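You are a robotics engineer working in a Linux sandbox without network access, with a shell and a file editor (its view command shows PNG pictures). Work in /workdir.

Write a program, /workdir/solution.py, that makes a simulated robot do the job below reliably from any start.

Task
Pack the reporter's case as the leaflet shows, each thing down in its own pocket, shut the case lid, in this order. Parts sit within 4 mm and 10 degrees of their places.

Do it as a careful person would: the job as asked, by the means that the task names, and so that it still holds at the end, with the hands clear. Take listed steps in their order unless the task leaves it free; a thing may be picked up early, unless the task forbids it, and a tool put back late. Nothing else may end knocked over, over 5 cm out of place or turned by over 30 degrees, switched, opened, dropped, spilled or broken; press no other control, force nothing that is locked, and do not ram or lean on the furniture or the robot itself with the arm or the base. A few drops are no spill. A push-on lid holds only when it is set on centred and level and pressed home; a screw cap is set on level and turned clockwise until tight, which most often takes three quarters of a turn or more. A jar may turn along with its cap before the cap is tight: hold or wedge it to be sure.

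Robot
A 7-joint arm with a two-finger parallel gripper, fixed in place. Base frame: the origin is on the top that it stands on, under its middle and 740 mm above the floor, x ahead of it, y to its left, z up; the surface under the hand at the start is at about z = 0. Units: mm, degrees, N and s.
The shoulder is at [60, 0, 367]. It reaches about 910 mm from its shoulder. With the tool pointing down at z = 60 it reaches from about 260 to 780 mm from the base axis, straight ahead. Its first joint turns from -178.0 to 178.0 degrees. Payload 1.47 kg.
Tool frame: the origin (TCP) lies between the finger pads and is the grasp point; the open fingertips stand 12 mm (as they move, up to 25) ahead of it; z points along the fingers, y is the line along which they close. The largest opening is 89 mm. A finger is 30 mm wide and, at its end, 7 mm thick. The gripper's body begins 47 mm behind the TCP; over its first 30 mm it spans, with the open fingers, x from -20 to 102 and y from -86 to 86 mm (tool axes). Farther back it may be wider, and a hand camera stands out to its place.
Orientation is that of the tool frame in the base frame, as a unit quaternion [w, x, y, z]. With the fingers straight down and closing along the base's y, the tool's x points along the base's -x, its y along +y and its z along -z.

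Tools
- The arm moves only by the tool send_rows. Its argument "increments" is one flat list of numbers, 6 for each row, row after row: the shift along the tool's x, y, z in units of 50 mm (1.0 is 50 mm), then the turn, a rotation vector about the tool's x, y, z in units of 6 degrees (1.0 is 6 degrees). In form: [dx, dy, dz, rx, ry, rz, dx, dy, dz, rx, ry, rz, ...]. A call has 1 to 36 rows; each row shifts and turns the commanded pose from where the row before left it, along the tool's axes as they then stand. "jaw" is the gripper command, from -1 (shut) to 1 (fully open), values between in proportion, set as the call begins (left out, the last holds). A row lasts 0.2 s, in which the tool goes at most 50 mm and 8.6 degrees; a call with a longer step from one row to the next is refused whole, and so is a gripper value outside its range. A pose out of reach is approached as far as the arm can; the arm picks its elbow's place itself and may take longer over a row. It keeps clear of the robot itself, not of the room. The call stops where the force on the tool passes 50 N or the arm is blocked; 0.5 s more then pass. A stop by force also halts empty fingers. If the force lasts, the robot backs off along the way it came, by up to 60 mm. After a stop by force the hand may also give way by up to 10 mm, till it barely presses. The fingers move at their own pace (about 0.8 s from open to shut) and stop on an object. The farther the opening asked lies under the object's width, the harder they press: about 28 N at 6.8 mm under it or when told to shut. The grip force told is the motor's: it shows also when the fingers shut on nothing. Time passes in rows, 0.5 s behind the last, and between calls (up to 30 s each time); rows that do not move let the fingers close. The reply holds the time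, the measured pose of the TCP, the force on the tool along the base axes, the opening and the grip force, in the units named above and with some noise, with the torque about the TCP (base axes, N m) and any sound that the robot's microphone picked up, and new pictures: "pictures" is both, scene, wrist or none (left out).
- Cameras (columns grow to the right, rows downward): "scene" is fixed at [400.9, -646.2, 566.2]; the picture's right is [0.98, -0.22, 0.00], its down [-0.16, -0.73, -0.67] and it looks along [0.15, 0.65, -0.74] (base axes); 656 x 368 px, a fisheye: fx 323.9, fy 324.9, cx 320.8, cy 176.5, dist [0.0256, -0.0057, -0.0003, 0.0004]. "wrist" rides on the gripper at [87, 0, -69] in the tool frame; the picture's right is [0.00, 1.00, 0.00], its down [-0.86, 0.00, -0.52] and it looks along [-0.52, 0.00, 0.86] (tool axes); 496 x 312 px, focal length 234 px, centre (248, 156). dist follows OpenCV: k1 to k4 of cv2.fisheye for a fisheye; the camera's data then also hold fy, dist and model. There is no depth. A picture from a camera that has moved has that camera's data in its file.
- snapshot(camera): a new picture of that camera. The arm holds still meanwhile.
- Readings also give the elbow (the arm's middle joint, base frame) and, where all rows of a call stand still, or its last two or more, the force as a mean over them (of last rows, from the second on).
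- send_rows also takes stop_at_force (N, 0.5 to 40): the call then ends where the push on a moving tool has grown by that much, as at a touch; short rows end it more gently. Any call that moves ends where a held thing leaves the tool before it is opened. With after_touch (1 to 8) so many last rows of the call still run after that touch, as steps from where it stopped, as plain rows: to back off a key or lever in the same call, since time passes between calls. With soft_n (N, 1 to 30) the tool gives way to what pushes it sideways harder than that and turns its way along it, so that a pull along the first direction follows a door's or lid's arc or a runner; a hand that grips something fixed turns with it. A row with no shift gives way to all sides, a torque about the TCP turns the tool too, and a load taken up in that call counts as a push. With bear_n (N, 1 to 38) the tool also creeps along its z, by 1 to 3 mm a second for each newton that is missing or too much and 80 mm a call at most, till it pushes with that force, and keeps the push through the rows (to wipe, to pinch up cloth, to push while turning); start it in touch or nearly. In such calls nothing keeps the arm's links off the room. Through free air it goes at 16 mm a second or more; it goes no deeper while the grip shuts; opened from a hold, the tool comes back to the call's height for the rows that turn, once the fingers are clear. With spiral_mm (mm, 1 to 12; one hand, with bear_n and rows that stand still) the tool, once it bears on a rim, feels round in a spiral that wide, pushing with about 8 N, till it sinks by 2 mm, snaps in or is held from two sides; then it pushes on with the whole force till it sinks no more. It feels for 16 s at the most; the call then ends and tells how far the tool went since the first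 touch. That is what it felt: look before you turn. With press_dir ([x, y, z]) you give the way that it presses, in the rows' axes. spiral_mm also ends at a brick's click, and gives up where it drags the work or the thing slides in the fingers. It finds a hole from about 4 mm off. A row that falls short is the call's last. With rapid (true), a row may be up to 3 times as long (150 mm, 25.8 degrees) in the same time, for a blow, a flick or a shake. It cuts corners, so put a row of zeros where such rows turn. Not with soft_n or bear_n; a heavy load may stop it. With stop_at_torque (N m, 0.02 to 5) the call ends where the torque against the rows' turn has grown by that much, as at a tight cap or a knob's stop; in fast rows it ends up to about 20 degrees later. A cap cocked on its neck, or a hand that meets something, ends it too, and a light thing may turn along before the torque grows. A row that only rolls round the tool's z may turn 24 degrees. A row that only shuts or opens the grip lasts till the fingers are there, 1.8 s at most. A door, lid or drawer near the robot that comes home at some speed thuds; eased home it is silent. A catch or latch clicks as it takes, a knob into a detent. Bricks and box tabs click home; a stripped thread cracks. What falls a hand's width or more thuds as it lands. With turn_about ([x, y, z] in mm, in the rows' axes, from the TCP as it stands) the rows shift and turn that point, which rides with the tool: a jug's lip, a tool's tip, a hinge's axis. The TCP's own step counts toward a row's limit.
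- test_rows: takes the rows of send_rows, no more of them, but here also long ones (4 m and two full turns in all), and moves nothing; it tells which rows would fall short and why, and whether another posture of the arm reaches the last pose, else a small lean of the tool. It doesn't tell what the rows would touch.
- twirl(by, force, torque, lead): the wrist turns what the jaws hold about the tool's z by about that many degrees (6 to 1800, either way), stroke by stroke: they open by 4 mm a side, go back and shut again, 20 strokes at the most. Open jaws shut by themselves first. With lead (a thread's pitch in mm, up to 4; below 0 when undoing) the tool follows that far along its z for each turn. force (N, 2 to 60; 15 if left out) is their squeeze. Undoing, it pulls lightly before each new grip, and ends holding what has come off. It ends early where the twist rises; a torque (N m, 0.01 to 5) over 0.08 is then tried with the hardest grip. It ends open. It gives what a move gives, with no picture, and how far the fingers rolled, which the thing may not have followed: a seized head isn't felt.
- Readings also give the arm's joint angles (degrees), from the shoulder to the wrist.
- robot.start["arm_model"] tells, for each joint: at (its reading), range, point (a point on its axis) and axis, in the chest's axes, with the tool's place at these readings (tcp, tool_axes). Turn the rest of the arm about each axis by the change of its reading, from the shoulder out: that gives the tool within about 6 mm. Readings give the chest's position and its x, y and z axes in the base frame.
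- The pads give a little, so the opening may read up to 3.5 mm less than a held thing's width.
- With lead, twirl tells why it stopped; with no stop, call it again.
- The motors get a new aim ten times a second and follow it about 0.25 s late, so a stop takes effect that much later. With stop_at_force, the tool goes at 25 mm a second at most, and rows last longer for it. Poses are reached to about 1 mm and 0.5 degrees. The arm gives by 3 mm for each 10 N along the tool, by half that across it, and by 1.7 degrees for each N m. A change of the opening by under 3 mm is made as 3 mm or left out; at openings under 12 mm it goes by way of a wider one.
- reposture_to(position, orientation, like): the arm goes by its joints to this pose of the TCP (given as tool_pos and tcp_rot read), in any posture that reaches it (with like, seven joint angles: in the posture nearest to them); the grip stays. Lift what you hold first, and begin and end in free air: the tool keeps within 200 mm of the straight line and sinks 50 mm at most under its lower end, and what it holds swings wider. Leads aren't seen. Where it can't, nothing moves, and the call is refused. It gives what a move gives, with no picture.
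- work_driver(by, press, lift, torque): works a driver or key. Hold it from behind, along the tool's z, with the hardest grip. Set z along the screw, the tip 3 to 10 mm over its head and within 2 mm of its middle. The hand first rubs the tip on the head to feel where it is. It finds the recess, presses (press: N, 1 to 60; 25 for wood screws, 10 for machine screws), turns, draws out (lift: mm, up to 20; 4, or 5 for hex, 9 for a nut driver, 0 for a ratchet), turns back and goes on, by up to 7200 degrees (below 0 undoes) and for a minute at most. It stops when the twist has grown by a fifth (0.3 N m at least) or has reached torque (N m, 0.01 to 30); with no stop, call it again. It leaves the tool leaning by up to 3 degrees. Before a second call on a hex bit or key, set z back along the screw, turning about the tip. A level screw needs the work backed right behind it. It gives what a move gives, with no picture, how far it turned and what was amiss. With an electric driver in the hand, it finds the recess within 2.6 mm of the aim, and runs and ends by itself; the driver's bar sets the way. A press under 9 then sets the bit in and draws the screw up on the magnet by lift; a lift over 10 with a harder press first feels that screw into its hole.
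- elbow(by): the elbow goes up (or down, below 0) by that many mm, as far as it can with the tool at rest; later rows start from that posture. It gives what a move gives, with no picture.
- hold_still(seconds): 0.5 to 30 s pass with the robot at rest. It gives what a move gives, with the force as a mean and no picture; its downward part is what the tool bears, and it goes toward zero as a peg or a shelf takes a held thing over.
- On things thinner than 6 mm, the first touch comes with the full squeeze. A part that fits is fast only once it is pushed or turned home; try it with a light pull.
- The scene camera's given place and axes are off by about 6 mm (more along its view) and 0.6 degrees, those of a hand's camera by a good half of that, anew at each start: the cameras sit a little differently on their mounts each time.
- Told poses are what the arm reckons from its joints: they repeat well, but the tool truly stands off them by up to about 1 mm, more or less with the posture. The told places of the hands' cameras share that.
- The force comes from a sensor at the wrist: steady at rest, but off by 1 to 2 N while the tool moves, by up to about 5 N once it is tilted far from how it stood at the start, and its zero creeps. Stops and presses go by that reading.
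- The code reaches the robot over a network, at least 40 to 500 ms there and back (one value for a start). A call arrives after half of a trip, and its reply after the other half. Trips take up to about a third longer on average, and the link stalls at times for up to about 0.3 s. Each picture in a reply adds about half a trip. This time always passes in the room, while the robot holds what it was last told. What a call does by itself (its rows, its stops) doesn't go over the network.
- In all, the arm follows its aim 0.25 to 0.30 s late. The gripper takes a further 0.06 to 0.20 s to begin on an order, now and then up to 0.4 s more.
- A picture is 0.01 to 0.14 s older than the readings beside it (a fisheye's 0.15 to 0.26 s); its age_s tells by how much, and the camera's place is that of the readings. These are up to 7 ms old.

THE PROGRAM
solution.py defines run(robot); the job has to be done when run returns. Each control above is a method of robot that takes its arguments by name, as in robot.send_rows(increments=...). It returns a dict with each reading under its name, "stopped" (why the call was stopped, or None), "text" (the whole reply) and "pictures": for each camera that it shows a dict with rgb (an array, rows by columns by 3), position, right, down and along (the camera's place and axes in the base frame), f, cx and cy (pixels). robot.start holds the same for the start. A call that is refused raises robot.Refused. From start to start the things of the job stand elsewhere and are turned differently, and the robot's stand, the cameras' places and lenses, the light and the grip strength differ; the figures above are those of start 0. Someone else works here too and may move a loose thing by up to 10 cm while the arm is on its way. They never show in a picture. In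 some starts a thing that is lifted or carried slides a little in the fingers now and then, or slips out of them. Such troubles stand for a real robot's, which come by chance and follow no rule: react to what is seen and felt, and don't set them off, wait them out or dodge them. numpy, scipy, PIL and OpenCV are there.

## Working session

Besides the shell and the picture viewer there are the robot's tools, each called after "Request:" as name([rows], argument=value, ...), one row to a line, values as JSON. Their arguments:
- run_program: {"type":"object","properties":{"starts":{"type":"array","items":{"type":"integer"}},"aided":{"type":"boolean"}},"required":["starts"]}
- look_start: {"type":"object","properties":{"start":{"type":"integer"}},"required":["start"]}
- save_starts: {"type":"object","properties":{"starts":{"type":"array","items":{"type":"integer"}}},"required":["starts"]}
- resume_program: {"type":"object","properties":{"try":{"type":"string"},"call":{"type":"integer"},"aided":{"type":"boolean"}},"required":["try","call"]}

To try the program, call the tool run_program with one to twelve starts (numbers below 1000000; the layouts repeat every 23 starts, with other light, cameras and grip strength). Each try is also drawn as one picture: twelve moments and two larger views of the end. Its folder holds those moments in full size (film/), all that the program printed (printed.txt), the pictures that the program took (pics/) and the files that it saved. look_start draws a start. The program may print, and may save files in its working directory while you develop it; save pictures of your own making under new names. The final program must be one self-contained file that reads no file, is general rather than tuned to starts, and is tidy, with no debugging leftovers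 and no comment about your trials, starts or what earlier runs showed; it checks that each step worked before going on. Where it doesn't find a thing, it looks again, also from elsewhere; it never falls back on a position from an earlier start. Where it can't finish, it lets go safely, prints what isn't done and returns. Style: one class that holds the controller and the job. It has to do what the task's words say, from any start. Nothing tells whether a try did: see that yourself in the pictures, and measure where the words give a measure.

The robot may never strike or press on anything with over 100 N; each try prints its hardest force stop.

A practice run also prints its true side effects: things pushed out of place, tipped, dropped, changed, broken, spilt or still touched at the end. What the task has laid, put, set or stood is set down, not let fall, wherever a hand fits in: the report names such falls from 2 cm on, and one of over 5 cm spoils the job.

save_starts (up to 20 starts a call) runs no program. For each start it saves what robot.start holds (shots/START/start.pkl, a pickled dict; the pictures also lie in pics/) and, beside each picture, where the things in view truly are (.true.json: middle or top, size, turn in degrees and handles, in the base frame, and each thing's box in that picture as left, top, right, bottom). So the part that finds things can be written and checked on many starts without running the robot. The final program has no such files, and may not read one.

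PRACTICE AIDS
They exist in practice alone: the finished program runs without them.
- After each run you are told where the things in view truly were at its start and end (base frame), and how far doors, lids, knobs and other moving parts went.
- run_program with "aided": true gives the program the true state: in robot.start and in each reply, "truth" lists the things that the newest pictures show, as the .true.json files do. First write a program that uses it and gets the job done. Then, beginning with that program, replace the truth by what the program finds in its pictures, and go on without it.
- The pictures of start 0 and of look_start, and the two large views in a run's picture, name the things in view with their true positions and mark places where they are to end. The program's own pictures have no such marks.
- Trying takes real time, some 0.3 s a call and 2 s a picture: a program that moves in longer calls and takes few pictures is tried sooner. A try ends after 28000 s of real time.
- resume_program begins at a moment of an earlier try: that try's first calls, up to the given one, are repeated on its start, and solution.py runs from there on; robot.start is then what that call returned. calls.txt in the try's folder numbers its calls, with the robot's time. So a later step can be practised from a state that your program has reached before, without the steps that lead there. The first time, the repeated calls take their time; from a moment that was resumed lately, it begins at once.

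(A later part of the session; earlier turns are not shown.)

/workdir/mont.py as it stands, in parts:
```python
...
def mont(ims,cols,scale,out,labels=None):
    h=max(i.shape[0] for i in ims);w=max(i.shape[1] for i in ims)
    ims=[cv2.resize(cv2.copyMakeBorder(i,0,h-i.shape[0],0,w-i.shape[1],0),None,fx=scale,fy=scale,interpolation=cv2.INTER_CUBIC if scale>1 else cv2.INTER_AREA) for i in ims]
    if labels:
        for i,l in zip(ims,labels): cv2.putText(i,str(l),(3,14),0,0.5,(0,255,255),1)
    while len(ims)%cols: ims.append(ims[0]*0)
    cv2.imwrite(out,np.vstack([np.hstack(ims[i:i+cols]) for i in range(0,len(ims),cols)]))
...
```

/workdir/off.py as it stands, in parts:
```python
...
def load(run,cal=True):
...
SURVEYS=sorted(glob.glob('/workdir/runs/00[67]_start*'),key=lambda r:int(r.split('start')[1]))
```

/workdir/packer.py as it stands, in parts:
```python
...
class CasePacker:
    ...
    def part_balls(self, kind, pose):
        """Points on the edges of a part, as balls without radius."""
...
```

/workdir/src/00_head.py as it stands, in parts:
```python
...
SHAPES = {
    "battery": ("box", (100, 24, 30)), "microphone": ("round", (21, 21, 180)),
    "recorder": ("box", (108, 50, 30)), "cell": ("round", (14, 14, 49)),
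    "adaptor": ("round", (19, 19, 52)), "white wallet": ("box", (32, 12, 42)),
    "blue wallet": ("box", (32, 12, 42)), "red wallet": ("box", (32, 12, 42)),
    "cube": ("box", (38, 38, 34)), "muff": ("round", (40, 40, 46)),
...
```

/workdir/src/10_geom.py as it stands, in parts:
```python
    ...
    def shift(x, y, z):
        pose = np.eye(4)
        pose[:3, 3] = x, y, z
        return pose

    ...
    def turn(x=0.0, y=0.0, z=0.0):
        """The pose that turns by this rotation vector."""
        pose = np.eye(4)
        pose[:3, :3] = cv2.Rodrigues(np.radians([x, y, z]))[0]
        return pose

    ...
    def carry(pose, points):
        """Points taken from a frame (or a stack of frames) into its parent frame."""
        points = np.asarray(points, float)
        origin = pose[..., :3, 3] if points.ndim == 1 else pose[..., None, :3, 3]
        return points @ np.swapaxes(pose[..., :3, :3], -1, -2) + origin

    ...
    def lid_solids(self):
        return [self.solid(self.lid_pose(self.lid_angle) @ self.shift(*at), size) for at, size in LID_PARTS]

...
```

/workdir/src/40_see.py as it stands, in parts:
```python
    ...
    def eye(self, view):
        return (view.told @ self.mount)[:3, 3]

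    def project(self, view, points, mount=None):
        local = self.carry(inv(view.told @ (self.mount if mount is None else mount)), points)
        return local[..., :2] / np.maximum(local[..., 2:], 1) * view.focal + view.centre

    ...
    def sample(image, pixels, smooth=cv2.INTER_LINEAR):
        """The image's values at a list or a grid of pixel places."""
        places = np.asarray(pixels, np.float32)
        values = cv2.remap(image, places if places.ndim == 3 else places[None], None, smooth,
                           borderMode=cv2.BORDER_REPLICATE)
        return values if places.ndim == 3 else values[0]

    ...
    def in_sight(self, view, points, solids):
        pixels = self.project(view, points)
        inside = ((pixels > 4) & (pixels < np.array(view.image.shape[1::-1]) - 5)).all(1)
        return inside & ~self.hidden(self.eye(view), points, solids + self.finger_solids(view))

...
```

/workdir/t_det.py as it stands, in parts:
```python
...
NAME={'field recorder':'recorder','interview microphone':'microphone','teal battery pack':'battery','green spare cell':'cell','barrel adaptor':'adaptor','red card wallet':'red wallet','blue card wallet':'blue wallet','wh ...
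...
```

```bash
cd /workdir && ls runs runs/007_start0 runs/007_start0/pics shots shots/0 shots/0/pics && cat mont.py tr.py && python3 -c "
import json
print(open('shots/3/pics/000_scene.true.json').read()[:3000])"
```

```text
runs:
003_start3
004_start6
005_start6
006_start12
007_start0
007_start1
007_start10
007_start11
007_start16
007_start18
007_start2
007_start20
007_start3
007_start4
007_start5
007_start9

runs/007_start0:
cal.pkl
cal2.pkl
calls.txt
det.png
film
film.png
log.pkl
pics
printed.txt
solution.py
things.pkl

runs/007_start0/pics:
000_scene.json
000_scene.png
000_wrist.json
000_wrist.png
004_wrist.json
004_wrist.png
006_wrist.json
006_wrist.png
009_wrist.json
009_wrist.png
011_wrist.json
011_wrist.png
013_wrist.json
013_wrist.png
016_wrist.json
016_wrist.png
018_wrist.json
018_wrist.png
021_wrist.json
021_wrist.png
024_wrist.json
024_wrist.png
026_wrist.json
026_wrist.png
028_wrist.json
028_wrist.png
031_wrist.json
031_wrist.png
034_wrist.json
034_wrist.png

shots:
0
1
10
11
12
13
14
15
16
17
18
19
2
20
21
22
23
24
25
3
4
5
6
7
8
9

shots/0:
pics
start.pkl

shots/0/pics:
000_scene.json
000_scene.png
000_scene.true.json
000_wrist.json
000_wrist.png
000_wrist.true.json
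import sys,cv2,numpy as np
def mont(ims,cols,scale,out,labels=None):
    h=max(i.shape[0] for i in ims);w=max(i.shape[1] for i in ims)
    ims=[cv2.resize(cv2.copyMakeBorder(i,0,h-i.shape[0],0,w-i.shape[1],0),None,fx=scale,fy=scale,interpolation=cv2.INTER_CUBIC if scale>1 else cv2.INTER_AREA) for i in ims]
    if labels:
        for i,l in zip(ims,labels): cv2.putText(i,str(l),(3,14),0,0.5,(0,255,255),1)
    while len(ims)%cols: ims.append(ims[0]*0)
    cv2.imwrite(out,np.vstack([np.hstack(ims[i:i+cols]) for i in range(0,len(ims),cols)]))
if __name__=='__main__':
    mont([cv2.imread(f) for f in sys.argv[3:]],int(sys.argv[1]),float(sys.argv[2]),'/workdir/v/a.png',[f.split('/')[-1][:9] for f in sys.argv[3:]])
import json,pickle,collections
def truth(s):
    out={}
    for c in ['scene','wrist']:
        for t in json.load(open(f'shots/{s}/pics/000_{c}.true.json'))['things']:
            out[(t['name'],tuple(t.get('centre',t.get('top',[]))))]=t
    return list(out.values())
if __name__=='__main__':
    by=collections.defaultdict(list)
    for s in range(26):
        d=pickle.load(open(f'shots/{s}/start.pkl','rb'))
        T=truth(s)
        print(s,len(T),d['tool_pos'],d['tcp_rot'],d['chest position'],d['joint angles'],d['pictures']['wrist']['f'],d['pictures']['wrist']['rgb'].shape, d['pictures']['wrist']['position']-d['tool_pos'])
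        for t in T: by[t['name']].append((s,t))
    for n,l in by.items():
        print(n,set(tuple(t['size']) for s,t in l), set(k for s,t in l for k in t))
{"time_s": 0.0, "things": [{"name": "field recorder", "centre": [530.0, -560.0, 25.0], "size": [108.0, 50.0, 30.0], "yaw": -180.0, "tilt": 0, "foot_top_z": [10.0, 40.0], "box": [367, 270, 424, 318]}, {"name": "interview microphone", "centre": [329.0, -520.0, 26.0], "size": [180.0, 21.0, 21.0], "yaw": 90.0, "tilt": 7, "foot_top_z": [15.0, 38.0], "box": [298, 194, 350, 267]}, {"name": "teal battery pack", "centre": [405.0, -525.0, 25.0], "size": [100.0, 24.0, 30.0], "yaw": 90.0, "tilt": 0, "foot_top_z": [10.0, 40.0], "box": [338, 228, 371, 272]}, {"name": "green spare cell", "centre": [195.0, -612.0, 7.0], "size": [14.0, 14.0, 49.0], "yaw": 92.0, "tilt": 90, "foot_top_z": [-1.0, 15.0], "box": [243, 226, 264, 242]}, {"name": "green spare cell", "centre": [370.0, -438.0, 35.0], "size": [14.0, 14.0, 49.0], "yaw": -38.0, "tilt": 0, "foot_top_z": [10.0, 59.0], "box": [357, 201, 365, 213]}, {"name": "green spare cell", "centre": [257.0, -406.0, 35.0], "size": [14.0, 14.0, 49.0], "yaw": 30.0, "tilt": 0, "foot_top_z": [10.0, 59.0], "box": [322, 163, 328, 176]}, {"name": "green spare cell", "centre": [229.0, -535.0, 35.0], "size": [14.0, 14.0, 49.0], "yaw": 152.0, "tilt": 0, "foot_top_z": [10.0, 59.0], "box": [278, 204, 286, 217]}, {"name": "barrel adaptor", "centre": [357.0, 133.0, 36.0], "size": [19.0, 19.0, 52.0], "yaw": 71.0, "tilt": 0, "foot_top_z": [10.0, 62.0], "box": [441, 38, 454, 53]}, {"name": "barrel adaptor", "centre": [297.0, -22.0, 36.0], "size": [19.0, 19.0, 52.0], "yaw": -37.0, "tilt": 0, "foot_top_z": [10.0, 62.0], "box": [404, 59, 416, 77]}, {"name": "barrel adaptor", "centre": [447.0, 74.0, 36.0], "size":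 [19.0, 19.0, 52.0], "yaw": 127.0, "tilt": 0, "foot_top_z": [10.0, 62.0], "box": [461, 64, 475, 81]}, {"name": "red card wallet", "centre": [343.0, -51.0, 31.0], "size": [12.0, 32.0, 42.0], "yaw": 48.0, "tilt": 0, "foot_top_z": [10.0, 52.0], "box": [415, 74, 426, 90]}, {"name": "blue card wallet", "centre": [481.0, -45.0, 31.0], "size": [12.0, 32.0, 42.0], "yaw": 23.0, "tilt": 0, "foot_top_z": [10.0, 52.0], "box": [460, 97, 472, 116]}, {"name": "white card wallet", "centre": [298.0, 101.0, 31.0], "size": [12.0, 32.0, 42.0], "yaw": 142.0, "tilt": 0, "foot_top_z": [10.0, 52.0], "box": [419, 37, 433, 52]}, {"name": "gaffer tape roll", "centre": [399.0, 14.0, 23.0], "size": [42.0, 42.0, 25.0], "yaw": 20.0, "tilt": 0, "foot_top_z": [10.0, 35.0], "box": [436, 71, 455, 89]}, {"name": "purple earphone pod", "centre": [534.0, 173.0, 20.0], "size": [40.0, 40.0, 26.0], "yaw": 151.0, "tilt": 30, "foot_top_z": [-5.0, 45.0], "box": [490, 62, 506, 77]}, {"name": "yellow wind muff", "centre": [533.0, -6.0, 33.0], "size": [40.0, 40.0, 46.0], "yaw": -95.0, "tilt": 0, "foot_top_z": [10.0, 56.0], "box": [476, 97, 495, 118]}]}
```

View /workdir/runs/007_start0/det.png

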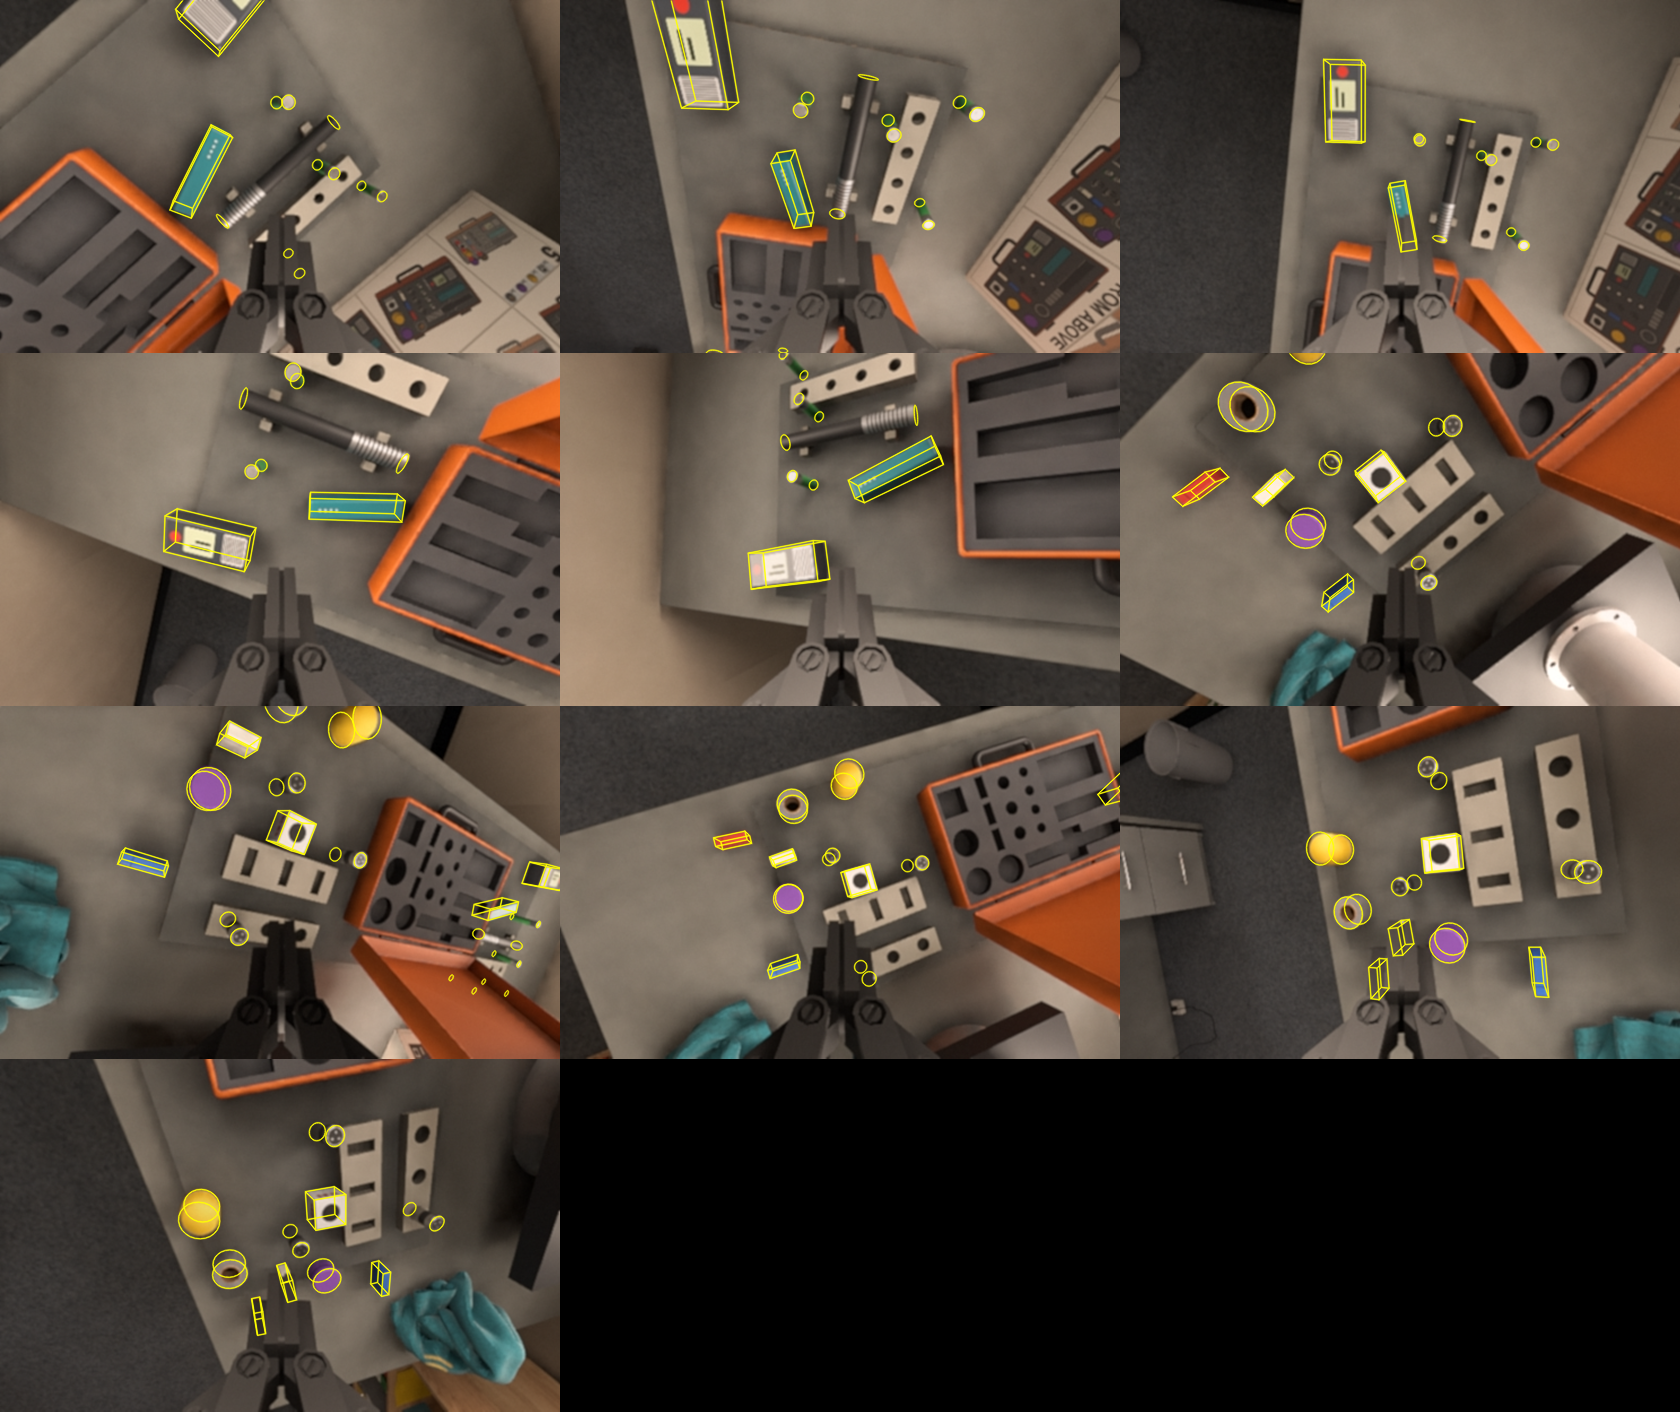

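View /workdir/start0/pics/000_scene.png

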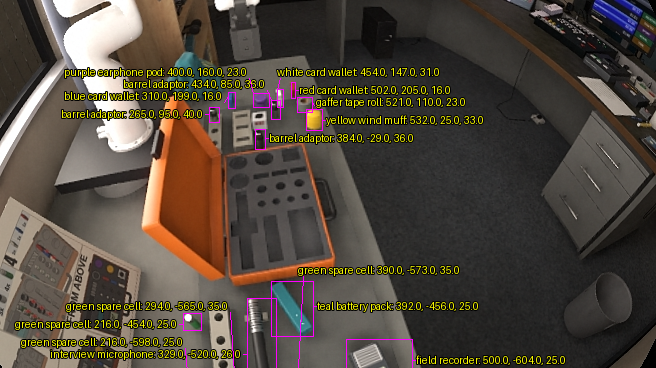

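```bash
cd /workdir && cat > t_crop.py <<'E'
from off import *
import sys
from t_det import NAME
kind=sys.argv[1];ims=[]
for r in SURVEYS:
    if r.split('start')[1] not in sys.argv[2:]: continue
    p,V,T=load(r)
    for t in T:
        if NAME.get(t['name'])!=kind: continue
        c=np.array(t['centre']);n=0;row=[]
        for v in V[4:]:
            if not p.in_sight(v,c[None],[])[0] or norm(p.eye(v)-c)>480: continue
            u=p.project(v,c);h=max(SHAPES[kind][1])*0.75*v.focal/norm(p.eye(v)-c)
            M=np.array([[h/90,0,u[0]-h],[0,h/90,u[1]-h]])
            im=cv2.warpAffine(v.rgb[:,:,::-1],M,(180,180),flags=cv2.INTER_CUBIC|cv2.WARP_INVERSE_MAP)
            cv2.putText(im,'%s t%d'%(r.split('start')[1],t['tilt']),(2,12),0,.45,(0,255,255))
            row.append(im)
        ims+=(row+[np.zeros((180,180,3),np.uint8)]*4)[:4]
mont(ims,8,1,'v/a.png')
E
OMP_NUM_THREADS=1 python3 t_crop.py adaptor 1 4 9 12; python3 - <<'E'
import sys; sys.path.insert(0,'/workdir')
from off import *
for r in SURVEYS:
    p,V,T=load(r)
    print(r[-8:],len(T),[(t['name'],t['centre'],t['tilt']) for t in T if 'cube' in t['name']], V[0].rgb.shape, V[0].focal)
E
```

```text
7_start0 16 [] (312, 496, 3) 233.8
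7_start1 18 [('news cube', [414.0, 139.0, 27.0], 0)] (312, 496, 3) 233.8
7_start2 16 [] (312, 496, 3) 233.8
7_start3 16 [] (312, 496, 3) 233.8
7_start4 17 [('news cube', [310.0, 424.0, 27.0], 0)] (312, 496, 3) 233.8
7_start5 17 [('news cube', [-80.0, 521.0, 23.0], 17)] (312, 496, 3) 233.8
7_start9 17 [('news cube', [336.0, 526.0, 23.0], 24)] (312, 496, 3) 233.8
_start10 17 [('news cube', [416.0, 436.0, 25.0], 22)] (312, 496, 3) 233.8
_start11 17 [('news cube', [306.0, 479.0, 23.0], 25)] (312, 496, 3) 233.8
_start12 16 [] (312, 496, 3) 233.8
_start16 21 [('news cube', [362.0, 454.0, 27.0], 0)] (312, 496, 3) 233.8
_start18 16 [] (312, 496, 3) 233.8
_start20 16 [] (312, 496, 3) 233.8
```

View /workdir/v/a.png

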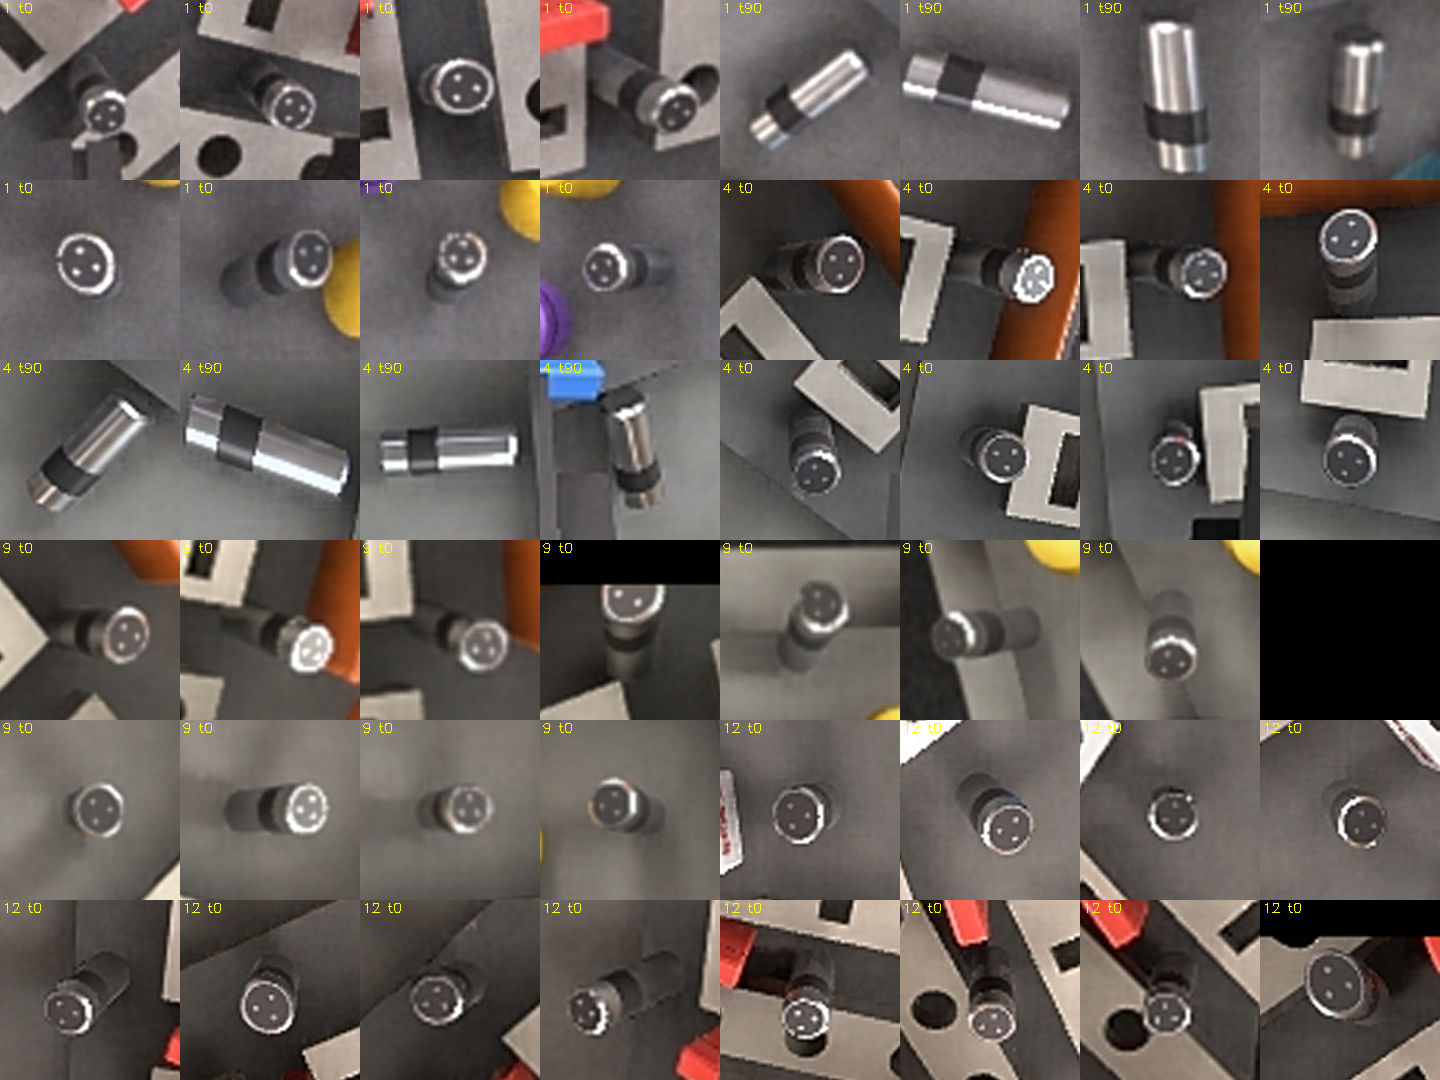

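```bash
cd /workdir && cat > t_crop.py <<'E'
from off import *
import sys
from t_det import NAME
ims=[]
for arg in sys.argv[1:]:
  kind,ss=arg.split(':');lying=kind.endswith('!');kind=kind.strip('!')
  for r in SURVEYS:
    if r.split('start')[1] not in ss.split(','): continue
    p,V,T=load(r)
    for t in T:
        if kind not in NAME.get(t['name'],''): continue
        if lying and t['tilt']<5: continue
        k=NAME[t['name']]
        c=np.array(t['centre']);n=0;row=[]
        for v in V[4:]:
            if not p.in_sight(v,c[None],[])[0] or norm(p.eye(v)-c)>480: continue
            u=p.project(v,c);h=max(SHAPES[k][1])*0.75*v.focal/norm(p.eye(v)-c)*(1.2 if max(SHAPES[k][1])<48 else 1)
            M=np.array([[h/90,0,u[0]-h],[0,h/90,u[1]-h]])
            im=cv2.warpAffine(v.rgb[:,:,::-1],M,(180,180),flags=cv2.INTER_CUBIC|cv2.WARP_INVERSE_MAP)
            cv2.putText(im,'%s t%d'%(r.split('start')[1],t['tilt']),(2,12),0,.45,(0,255,255))
            row.append(im)
        ims+=(row+[np.zeros((180,180,3),np.uint8)]*4)[:4]
mont(ims,8,1,'v/a.png')
E
OMP_NUM_THREADS=1 python3 t_crop.py 'cell!:2,3' 'wallet!:0,9,16' cube:1,9 muff:1,4 recorder:1,20 tape:1 pod:3 battery:1 microphone:3
```

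```text
(no output)
```

View /workdir/v/a.png

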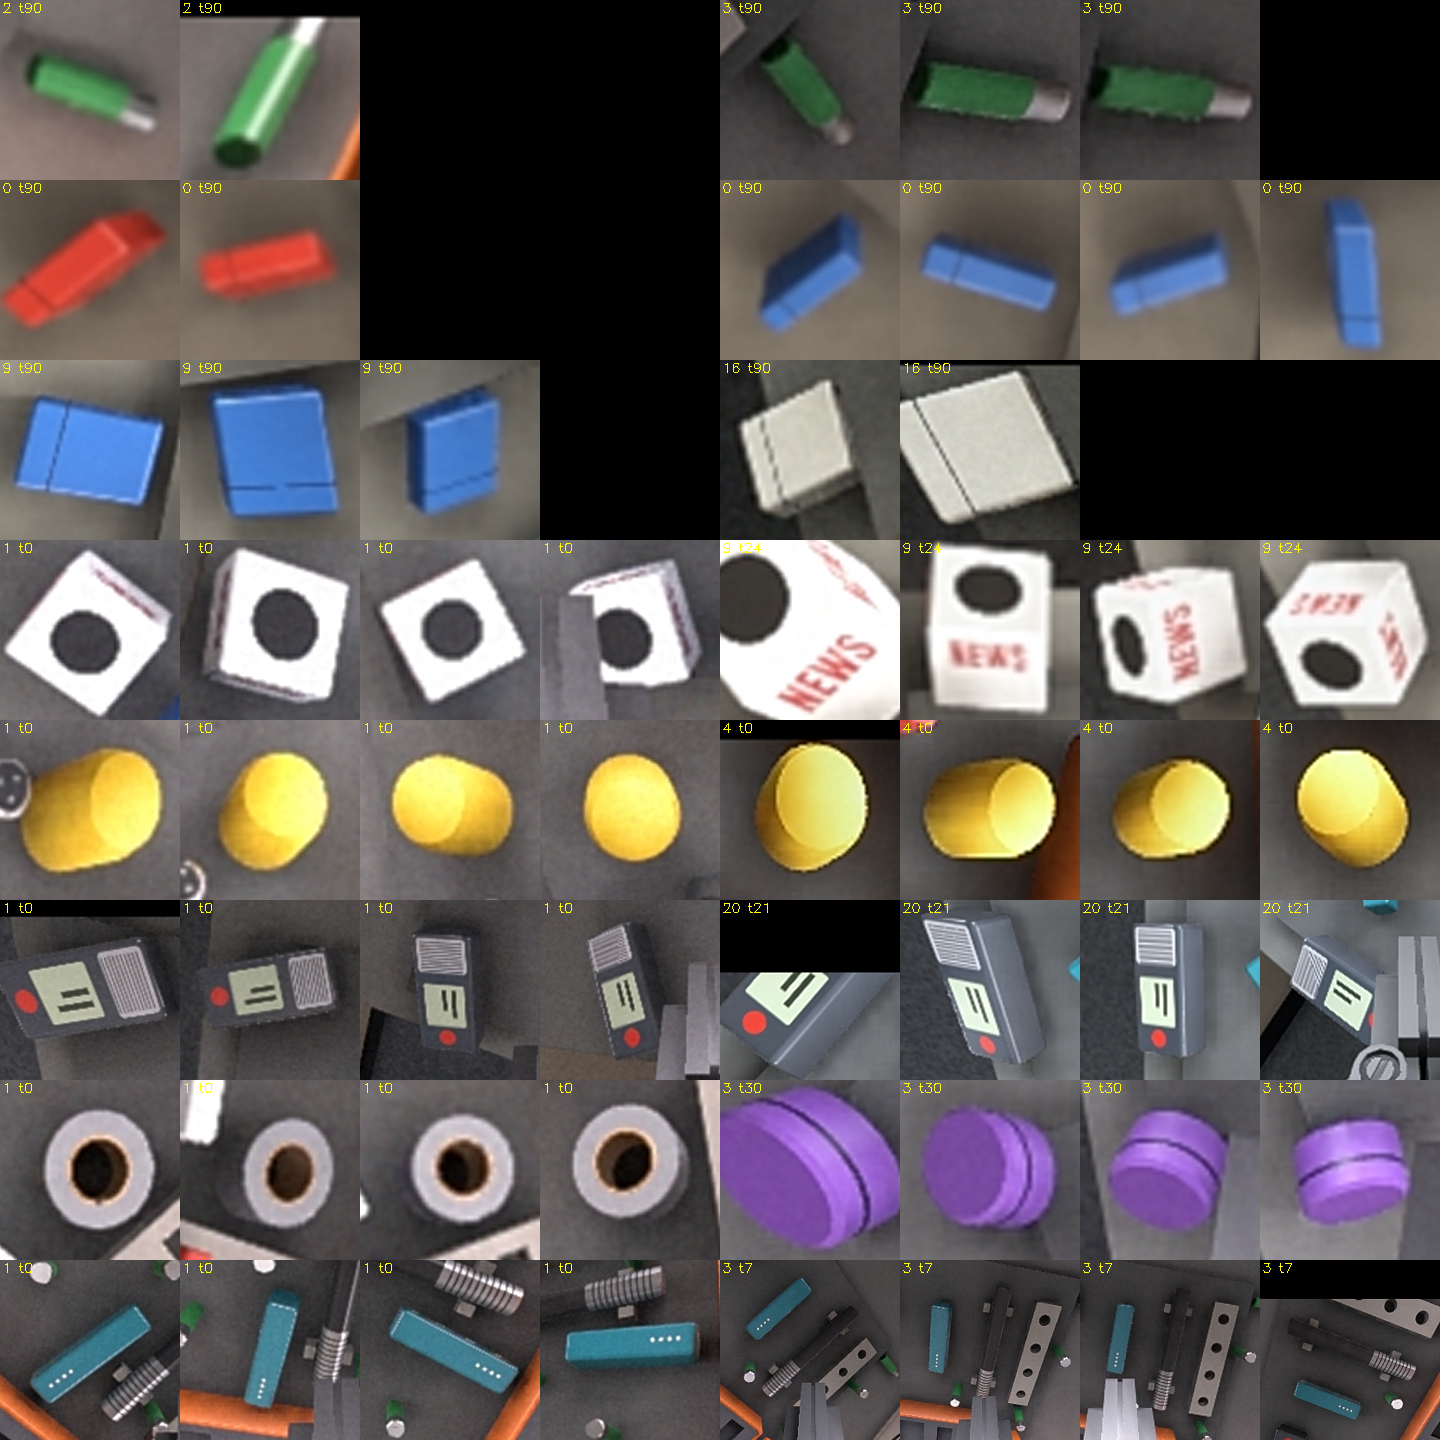

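```bash
cd /workdir && cat > t_avg.py <<'E'
from off import *
from t_det import NAME
import collections
acc=collections.defaultdict(list)
for r in SURVEYS:
    p,V,T=load(r)
    for t in T:
        k=NAME.get(t['name'])
        if not k: continue
        c=np.array(t['centre']);size=SHAPES[k][1]
        top=t['tilt']<2 and k!='microphone' and 'wallet' not in k
        if not top and k!='microphone': continue
        hx,hy=(100,25) if k=='microphone' else (60,30) if size[0]>60 else (30,30)
        g=np.stack(np.meshgrid(np.arange(-hx,hx,.2)+.1,np.arange(-hy,hy,.2)+.1,size[2]/2 if top else 0),-1)[:,:,0]
        L=[]
        for v in V[4:]:
            pose=p.shift(*c)@p.turn(z=t['yaw'])
            if not p.in_sight(v,p.carry(pose,g[::50,::50].reshape(-1,3)),p.lid_solids()).all() or norm(p.eye(v)-c)>420: continue
            if k=='microphone':
                e=p.carry(inv(pose),p.eye(v));pose=pose@p.turn(x=-np.degrees(np.arctan2(e[1],e[2])))
                if abs(e[0])>70: continue
            L.append(p.sample(v.rgb.astype(np.float32)/np.median(v.rgb),p.project(v,p.carry(pose,g)),cv2.INTER_CUBIC))
        if not L: continue
        m=np.mean(L,0);w=m.shape[1]
        if k=='recorder': f=(m[130:170,490:530,0]/m[130:170,490:530,1]).mean()<1.5
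        elif k=='battery': f=m[140:160,400:500,0].mean()<m[140:160,100:200,0].mean()
        elif k=='microphone': f=m[100:150,700:900].mean()<m[100:150,100:300].mean()
        else: f=False
        if k in('recorder','battery','microphone'): print(k[:3],t['yaw'],f,t['tilt'],c[2],end='; ')
        acc[k].append(m[::-1,::-1] if f else m)
A={k:np.mean(v,0) for k,v in acc.items()}
pickle.dump(A,open('v/avg.pkl','wb'))
def im(k):
    a=np.clip(A[k][:,:,::-1]*80,0,255).astype(np.uint8).copy()
    for x in range(0,a.shape[1],50): a[:5,x]=(0,255,255);a[-5:,x]=(0,255,255)
    for y in range(a.shape[0]//2%50,a.shape[0],50): a[y,:5]=(0,255,255)
    return a
mont([np.hstack([im('recorder'),im('battery')]),np.hstack([im(k) for k in('cube','tape','pod','muff')]),np.hstack([im('microphone'),im('cell')[25:-25,75:-75],im('adaptor')[25:-25,75:-75]])],1,1,'v/a.png')
def edges(prof,x0):
    d=np.gradient(ndimage.gaussian_filter1d(prof,1.5,axis=0),axis=0);s=norm(d,axis=1)
    return [(round(x0+.2*i,1),round(float(np.sign(d[i].sum())*s[i]*100),1)) for i in range(1,len(s)-1) if s[i]>s[i-1] and s[i]>=s[i+1] and s[i]>.012]
print()
for k in('cube','tape','pod','muff','cell','adaptor'):
    pol=cv2.warpPolar(A[k],(150,90),(149.5,149.5),150,cv2.INTER_LINEAR).mean(0);print(k,edges(pol,0))
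R=A['recorder'];print('x',edges(R[145:155].mean(0),-59.9));print('x',edges((R[85:100]+R[200:215]).mean(0)/2,-59.9))
for a,b in((100,150),(255,270),(410,430),(505,515)):print('y',a,edges(R[:,a:b].mean(1),-29.9))
R=A['battery'];print('x',edges(R[147:153].mean(0),-59.9));print('y',edges(R[:,100:300].mean(1),-29.9))
R=A['microphone'];print('x',edges(R[110:140].mean(0),-99.9))
for a,b in((70,120),(250,350),(500,600),(680,720),(850,920)):print('y',a,edges(R[:,a:b].mean(1),-24.9))
E
OMP_NUM_THREADS=1 python3 t_avg.py
```

```text
rec -82.0 False 0 25.0; mic 90.0 False 7 26.0; bat -68.0 False 0 25.0; rec 19.0 False 0 25.0; mic 90.0 False 7 26.0; bat 84.0 False 0 25.0; rec 174.0 False 0 25.0; mic 180.0 False 7 26.0; bat -37.0 False 0 25.0; rec -180.0 False 0 25.0; mic 90.0 False 7 26.0; bat 90.0 False 0 25.0; rec 150.0 False 0 25.0; mic 135.0 False 8 26.0; bat -30.0 False 0 25.0; rec 54.0 False 0 25.0; mic -180.0 False 7 26.0; bat -76.0 False 0 25.0; rec -110.0 False 0 25.0; mic 135.0 False 7 26.0; bat 135.0 False 0 25.0; rec 91.0 False 0 25.0; mic 135.0 False 7 26.0; bat 135.0 False 0 25.0; rec -26.0 False 0 25.0; mic -43.0 False 11 20.0; bat 141.0 False 0 25.0; rec 72.0 False 0 25.0; mic -180.0 False 7 26.0; bat 20.0 False 0 25.0; rec -28.0 False 0 25.0; mic 135.0 False 7 26.0; bat -62.0 False 0 25.0; rec 106.0 False 0 25.0; mic 90.0 False 7 26.0; bat 114.0 False 0 25.0; mic 135.0 False 7 26.0; bat 84.0 False 0 25.0; 
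cube [(8.4, -2.5), (11.0, 38.1), (13.8, -1.8), (19.8, -10.0), (25.2, -3.6)]
tape [(3.2, 1.5), (11.0, 23.4), (13.6, -2.5), (21.0, -17.0)]
pod [(20.0, -9.9)]
muff [(16.2, -8.0)]
cell [(3.8, 1.3), (7.4, -10.9)]
adaptor [(2.6, 4.0), (5.0, -4.5), (7.4, 16.1), (10.0, -13.0)]
x [(-51.1, 20.0), (-48.9, -8.8), (-47.1, 4.9), (-45.7, -7.0), (-43.9, 6.2), (-41.9, -3.8), (-39.1, 9.1), (-37.3, -6.6), (-34.1, 7.6), (-32.3, -7.9), (-30.7, 5.7), (-28.9, -2.2), (-27.3, -3.1), (-25.5, 8.8), (-22.1, -10.1), (-11.3, 17.9), (-6.7, -22.1), (12.9, 20.2), (28.1, -19.5), (32.1, 8.4), (46.5, -8.5), (50.7, -3.2), (52.9, -3.1), (54.9, -1.6)]
x [(-51.1, 20.3), (-48.7, -10.0), (-47.1, 4.5), (-45.7, -7.0), (-44.1, 5.8), (-42.5, -3.0), (-40.9, -2.0), (-39.1, 7.9), (-37.3, -6.6), (-33.9, 5.3), (-32.3, -6.5), (-30.5, 5.2), (-28.9, -2.1), (-27.5, -3.0), (-25.7, 8.2), (-21.7, -9.9), (-11.1, 18.2), (28.3, -19.6), (50.9, -3.1), (52.3, -2.8)]
y 100 [(-24.1, 3.9), (-20.1, 25.0), (-17.1, -10.1), (17.1, 9.8), (20.1, -23.7), (24.5, -3.4)]
y 255 [(-23.9, 6.2), (-20.3, -2.1), (-17.3, 25.8), (-14.5, -1.6), (-2.1, -6.8), (1.9, 6.9), (5.9, -6.8), (9.7, 7.0), (14.9, 2.9), (17.1, -26.3), (23.9, -4.8), (26.7, -1.3)]
y 410 [(-23.7, 6.1), (-20.5, -2.0), (-17.3, 24.9), (-14.7, -2.1), (14.9, 2.6), (17.3, -24.6), (20.3, 1.3), (24.5, -4.0)]
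y 505 [(-23.7, 5.3), (-20.7, -1.4), (-6.5, 8.6), (6.9, -8.2), (24.7, -4.6)]
x [(-49.1, 7.9), (18.7, 22.4), (21.3, -22.1), (24.9, 22.3), (27.5, -21.5), (30.9, 22.8), (33.3, -22.0), (36.7, 23.0), (39.3, -20.8), (46.7, 2.5), (49.3, -8.8)]
y [(-11.1, 8.5), (8.5, 1.2), (11.7, -7.9), (15.5, -1.3)]
x [(-93.5, -3.7), (30.5, 16.1), (36.7, -11.9), (39.1, 11.3), (41.9, -12.0), (44.3, 11.1), (47.1, -11.9), (49.3, 11.0), (52.3, -12.0), (54.5, 11.3), (57.5, -12.0), (59.9, 11.4), (62.7, -12.2), (64.9, 11.4), (67.9, -12.1), (70.1, 10.8), (73.1, -11.7), (75.5, 10.6), (78.1, -11.3), (80.7, 10.9), (83.3, -11.6), (85.7, 10.2), (92.5, -13.1)]
y 70 [(-9.9, -6.0), (-6.1, 1.7), (-3.7, 1.6), (10.3, 6.0)]
y 250 [(-19.5, -1.3), (-9.5, -1.3), (-4.3, 1.5), (8.1, -1.7), (9.9, 2.3)]
y 500 [(-9.7, -5.5), (-6.9, 1.3), (-4.9, 1.4), (4.9, 2.4), (8.3, -4.3), (10.5, 2.4)]
y 680 [(-23.5, -1.6), (-10.5, 2.3), (-7.7, 2.4), (-5.7, 3.3), (-2.1, 2.0), (0.7, 2.4), (3.1, 4.2), (5.5, 6.3), (9.1, -10.3), (10.7, -10.9)]
y 850 [(-16.7, -1.4), (-10.3, 3.5), (-5.3, 3.9), (5.7, 7.7), (10.3, -14.3)]
```

View /workdir/v/a.png

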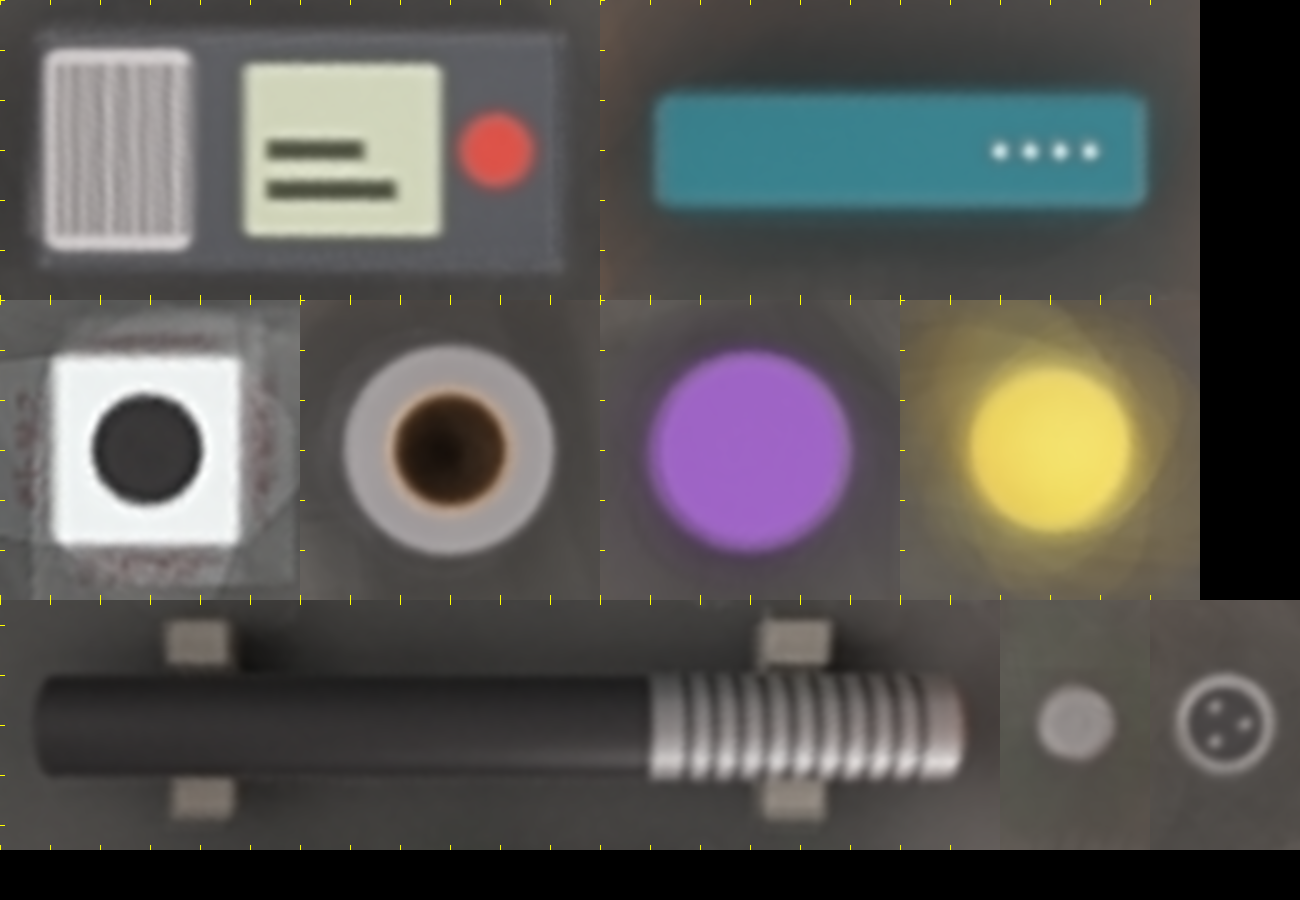

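```bash
cd /workdir && cat > t_prof.py <<'E'
from off import *
from t_det import NAME
import collections
acc=collections.defaultdict(list)
for r in SURVEYS:
    p,V,T=load(r)
    TH=pickle.load(open(r+'/things.pkl','rb'))
    for t in T:
        k=NAME.get(t['name']);c=np.array(t['centre'])
        if k in('muff','pod') and t['tilt']<2:
          for v in V:
            if norm(p.eye(v)-c)>520 or not p.in_sight(v,p.part_balls(k,p.shift(*c))[:,:3],p.lid_solids()).all(): continue
            # support function: for each picture direction, the tangent plane
            u=p.project(v,c);R=45*v.focal/norm(p.eye(v)-c)
            im=v.rgb.astype(np.float32);im=cv2.getRectSubPix(im,(int(2*R)|1,int(2*R)|1),tuple(u));im=cv2.resize(im,None,fx=5,fy=5,interpolation=cv2.INTER_CUBIC)
            ch=(im[...,0]+im[...,1])/2-im[...,2] if k=='muff' else im[...,2]-im[...,1]
            n=len(ch)//2;bg=np.median(np.r_[ch[0],ch[-1],ch[:,0],ch[:,-1]]);m=(ch-bg)>.4*(ch[n,n]-bg)
            lab=ndimage.label(m)[0];m=lab==lab[n,n]
            if m[0].any() or m[-1].any() or m[:,0].any() or m[:,-1].any(): continue
            P=(np.argwhere(m)[:,::-1]-n)/5+u
            C=(v.told@p.mount)
            for a in np.arange(36)*np.pi/18:
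                d=np.array([np.cos(a),np.sin(a)]);s=((P-v.centre)@d).max()/v.focal
                N=C[:3,:3]@np.r_[d,-s];N/=norm(N)
                acc[k].append((np.degrees(np.arcsin(N[2])),N@(C[:3,3]-c)))
        if t['tilt']>80 and k:
            L=[]
            for v in V[4:]:
                if norm(p.eye(v)-c)>450 or not p.in_sight(v,c[None]+[[30,0,0],[-30,0,0],[0,30,0],[0,-30,0]],p.lid_solids()).all(): continue
                g=np.stack(np.meshgrid(np.arange(-30,30,.25)+.125,np.arange(-30,30,.25)+.125,t['foot_top_z'][1]-c[2]-1),-1)[:,:,0]
                L.append(p.sample(v.rgb.astype(np.float32)/np.median(v.rgb),p.project(v,p.carry(p.shift(*c)@p.turn(z=t['yaw']),g)),cv2.INTER_CUBIC))
            if L: acc['ly'].append(np.clip(np.mean(L,0)[:,:,::-1]*90,0,255).astype(np.uint8));print(r[-7:],k,t['yaw'],t['centre'])
for k in('muff','pod'):
    A=np.array(acc[k]);print(k,[(a,round(float(np.median(A[abs(A[:,0]-a)<2.5,1])),1)) for a in range(-55,56,5) if (abs(A[:,0]-a)<2.5).sum()>3])
mont(acc['ly'],5,1,'v/a.png')
E
OMP_NUM_THREADS=1 python3 t_prof.py
```

```text
_start0 red wallet 175.0 [502.0, 205.0, 16.0]
_start0 blue wallet -4.0 [310.0, 199.0, 16.0]
_start1 adaptor 177.0 [290.0, 209.0, 9.0]Traceback (most recent call last):
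  File "/workdir/t_prof.py", line 26, in <module>
    if t['tilt']>80 and k:
       ~^^^^^^^^
KeyError: 'tilt'
```

View /workdir/v/a.png

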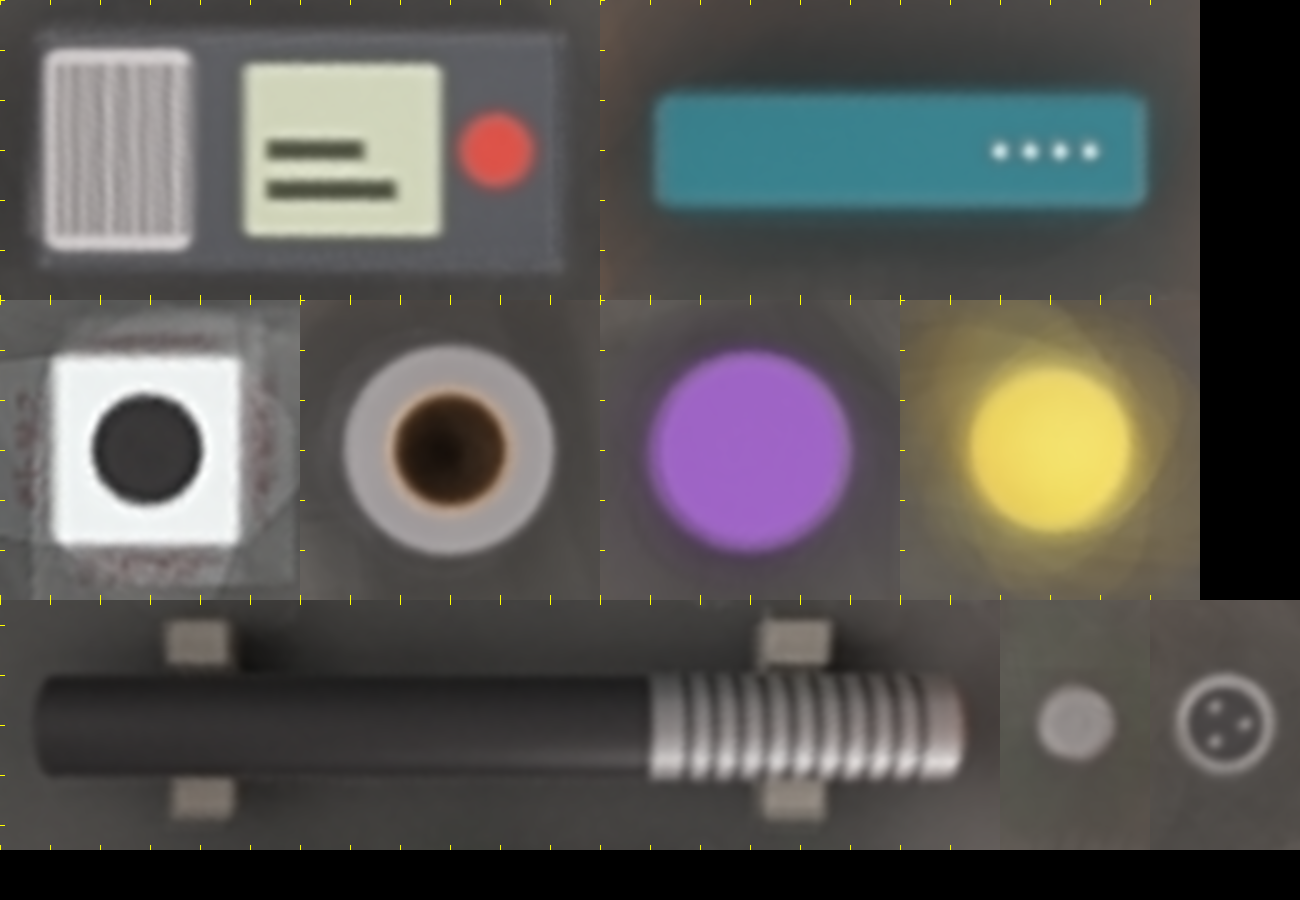

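```bash
cd /workdir && sed -i "s/if t\['tilt'\]>80 and k:/if k and t['tilt']>80:/" t_prof.py && OMP_NUM_THREADS=1 python3 t_prof.py
```

```text
_start0 red wallet 175.0 [502.0, 205.0, 16.0]
_start0 blue wallet -4.0 [310.0, 199.0, 16.0]
_start1 adaptor 177.0 [290.0, 209.0, 9.0]
_start2 cell -1.0 [519.0, 185.0, 7.0]
_start3 cell 92.0 [195.0, -612.0, 7.0]
_start4 cell -47.0 [484.0, -203.0, 7.0]
_start4 adaptor 44.0 [153.0, 433.0, 9.0]
_start9 cell 136.0 [465.0, -120.0, 7.0]
_start9 blue wallet -133.0 [95.0, 368.0, 6.0]
start16 white wallet -134.0 [515.0, 358.0, 6.0]
start18 cell -88.0 [192.0, -571.0, 7.0]
start18 red wallet 102.0 [493.0, 201.0, 6.0]
start20 red wallet 33.0 [173.0, 452.0, 6.0]
muff [(-40, 26.7), (-35, 27.1), (-30, 27.1), (-25, 26.5), (-20, 25.3), (-15, 25.0), (-10, 24.0), (-5, 22.5), (0, 21.2), (5, 21.6), (10, 22.2), (15, 23.0), (20, 23.6), (25, 24.5), (30, 25.4), (35, 26.1), (40, 26.2), (45, 26.6)]
pod [(-40, 20.9), (-35, 21.7), (-30, 22.0), (-25, 21.6), (-20, 21.7), (-15, 21.4), (-10, 20.5), (-5, 20.1), (0, 20.4), (5, 21.3), (10, 21.9), (15, 22.6), (20, 22.8), (25, 23.3), (30, 23.5), (35, 23.3), (40, 23.3), (45, 23.0)]
```

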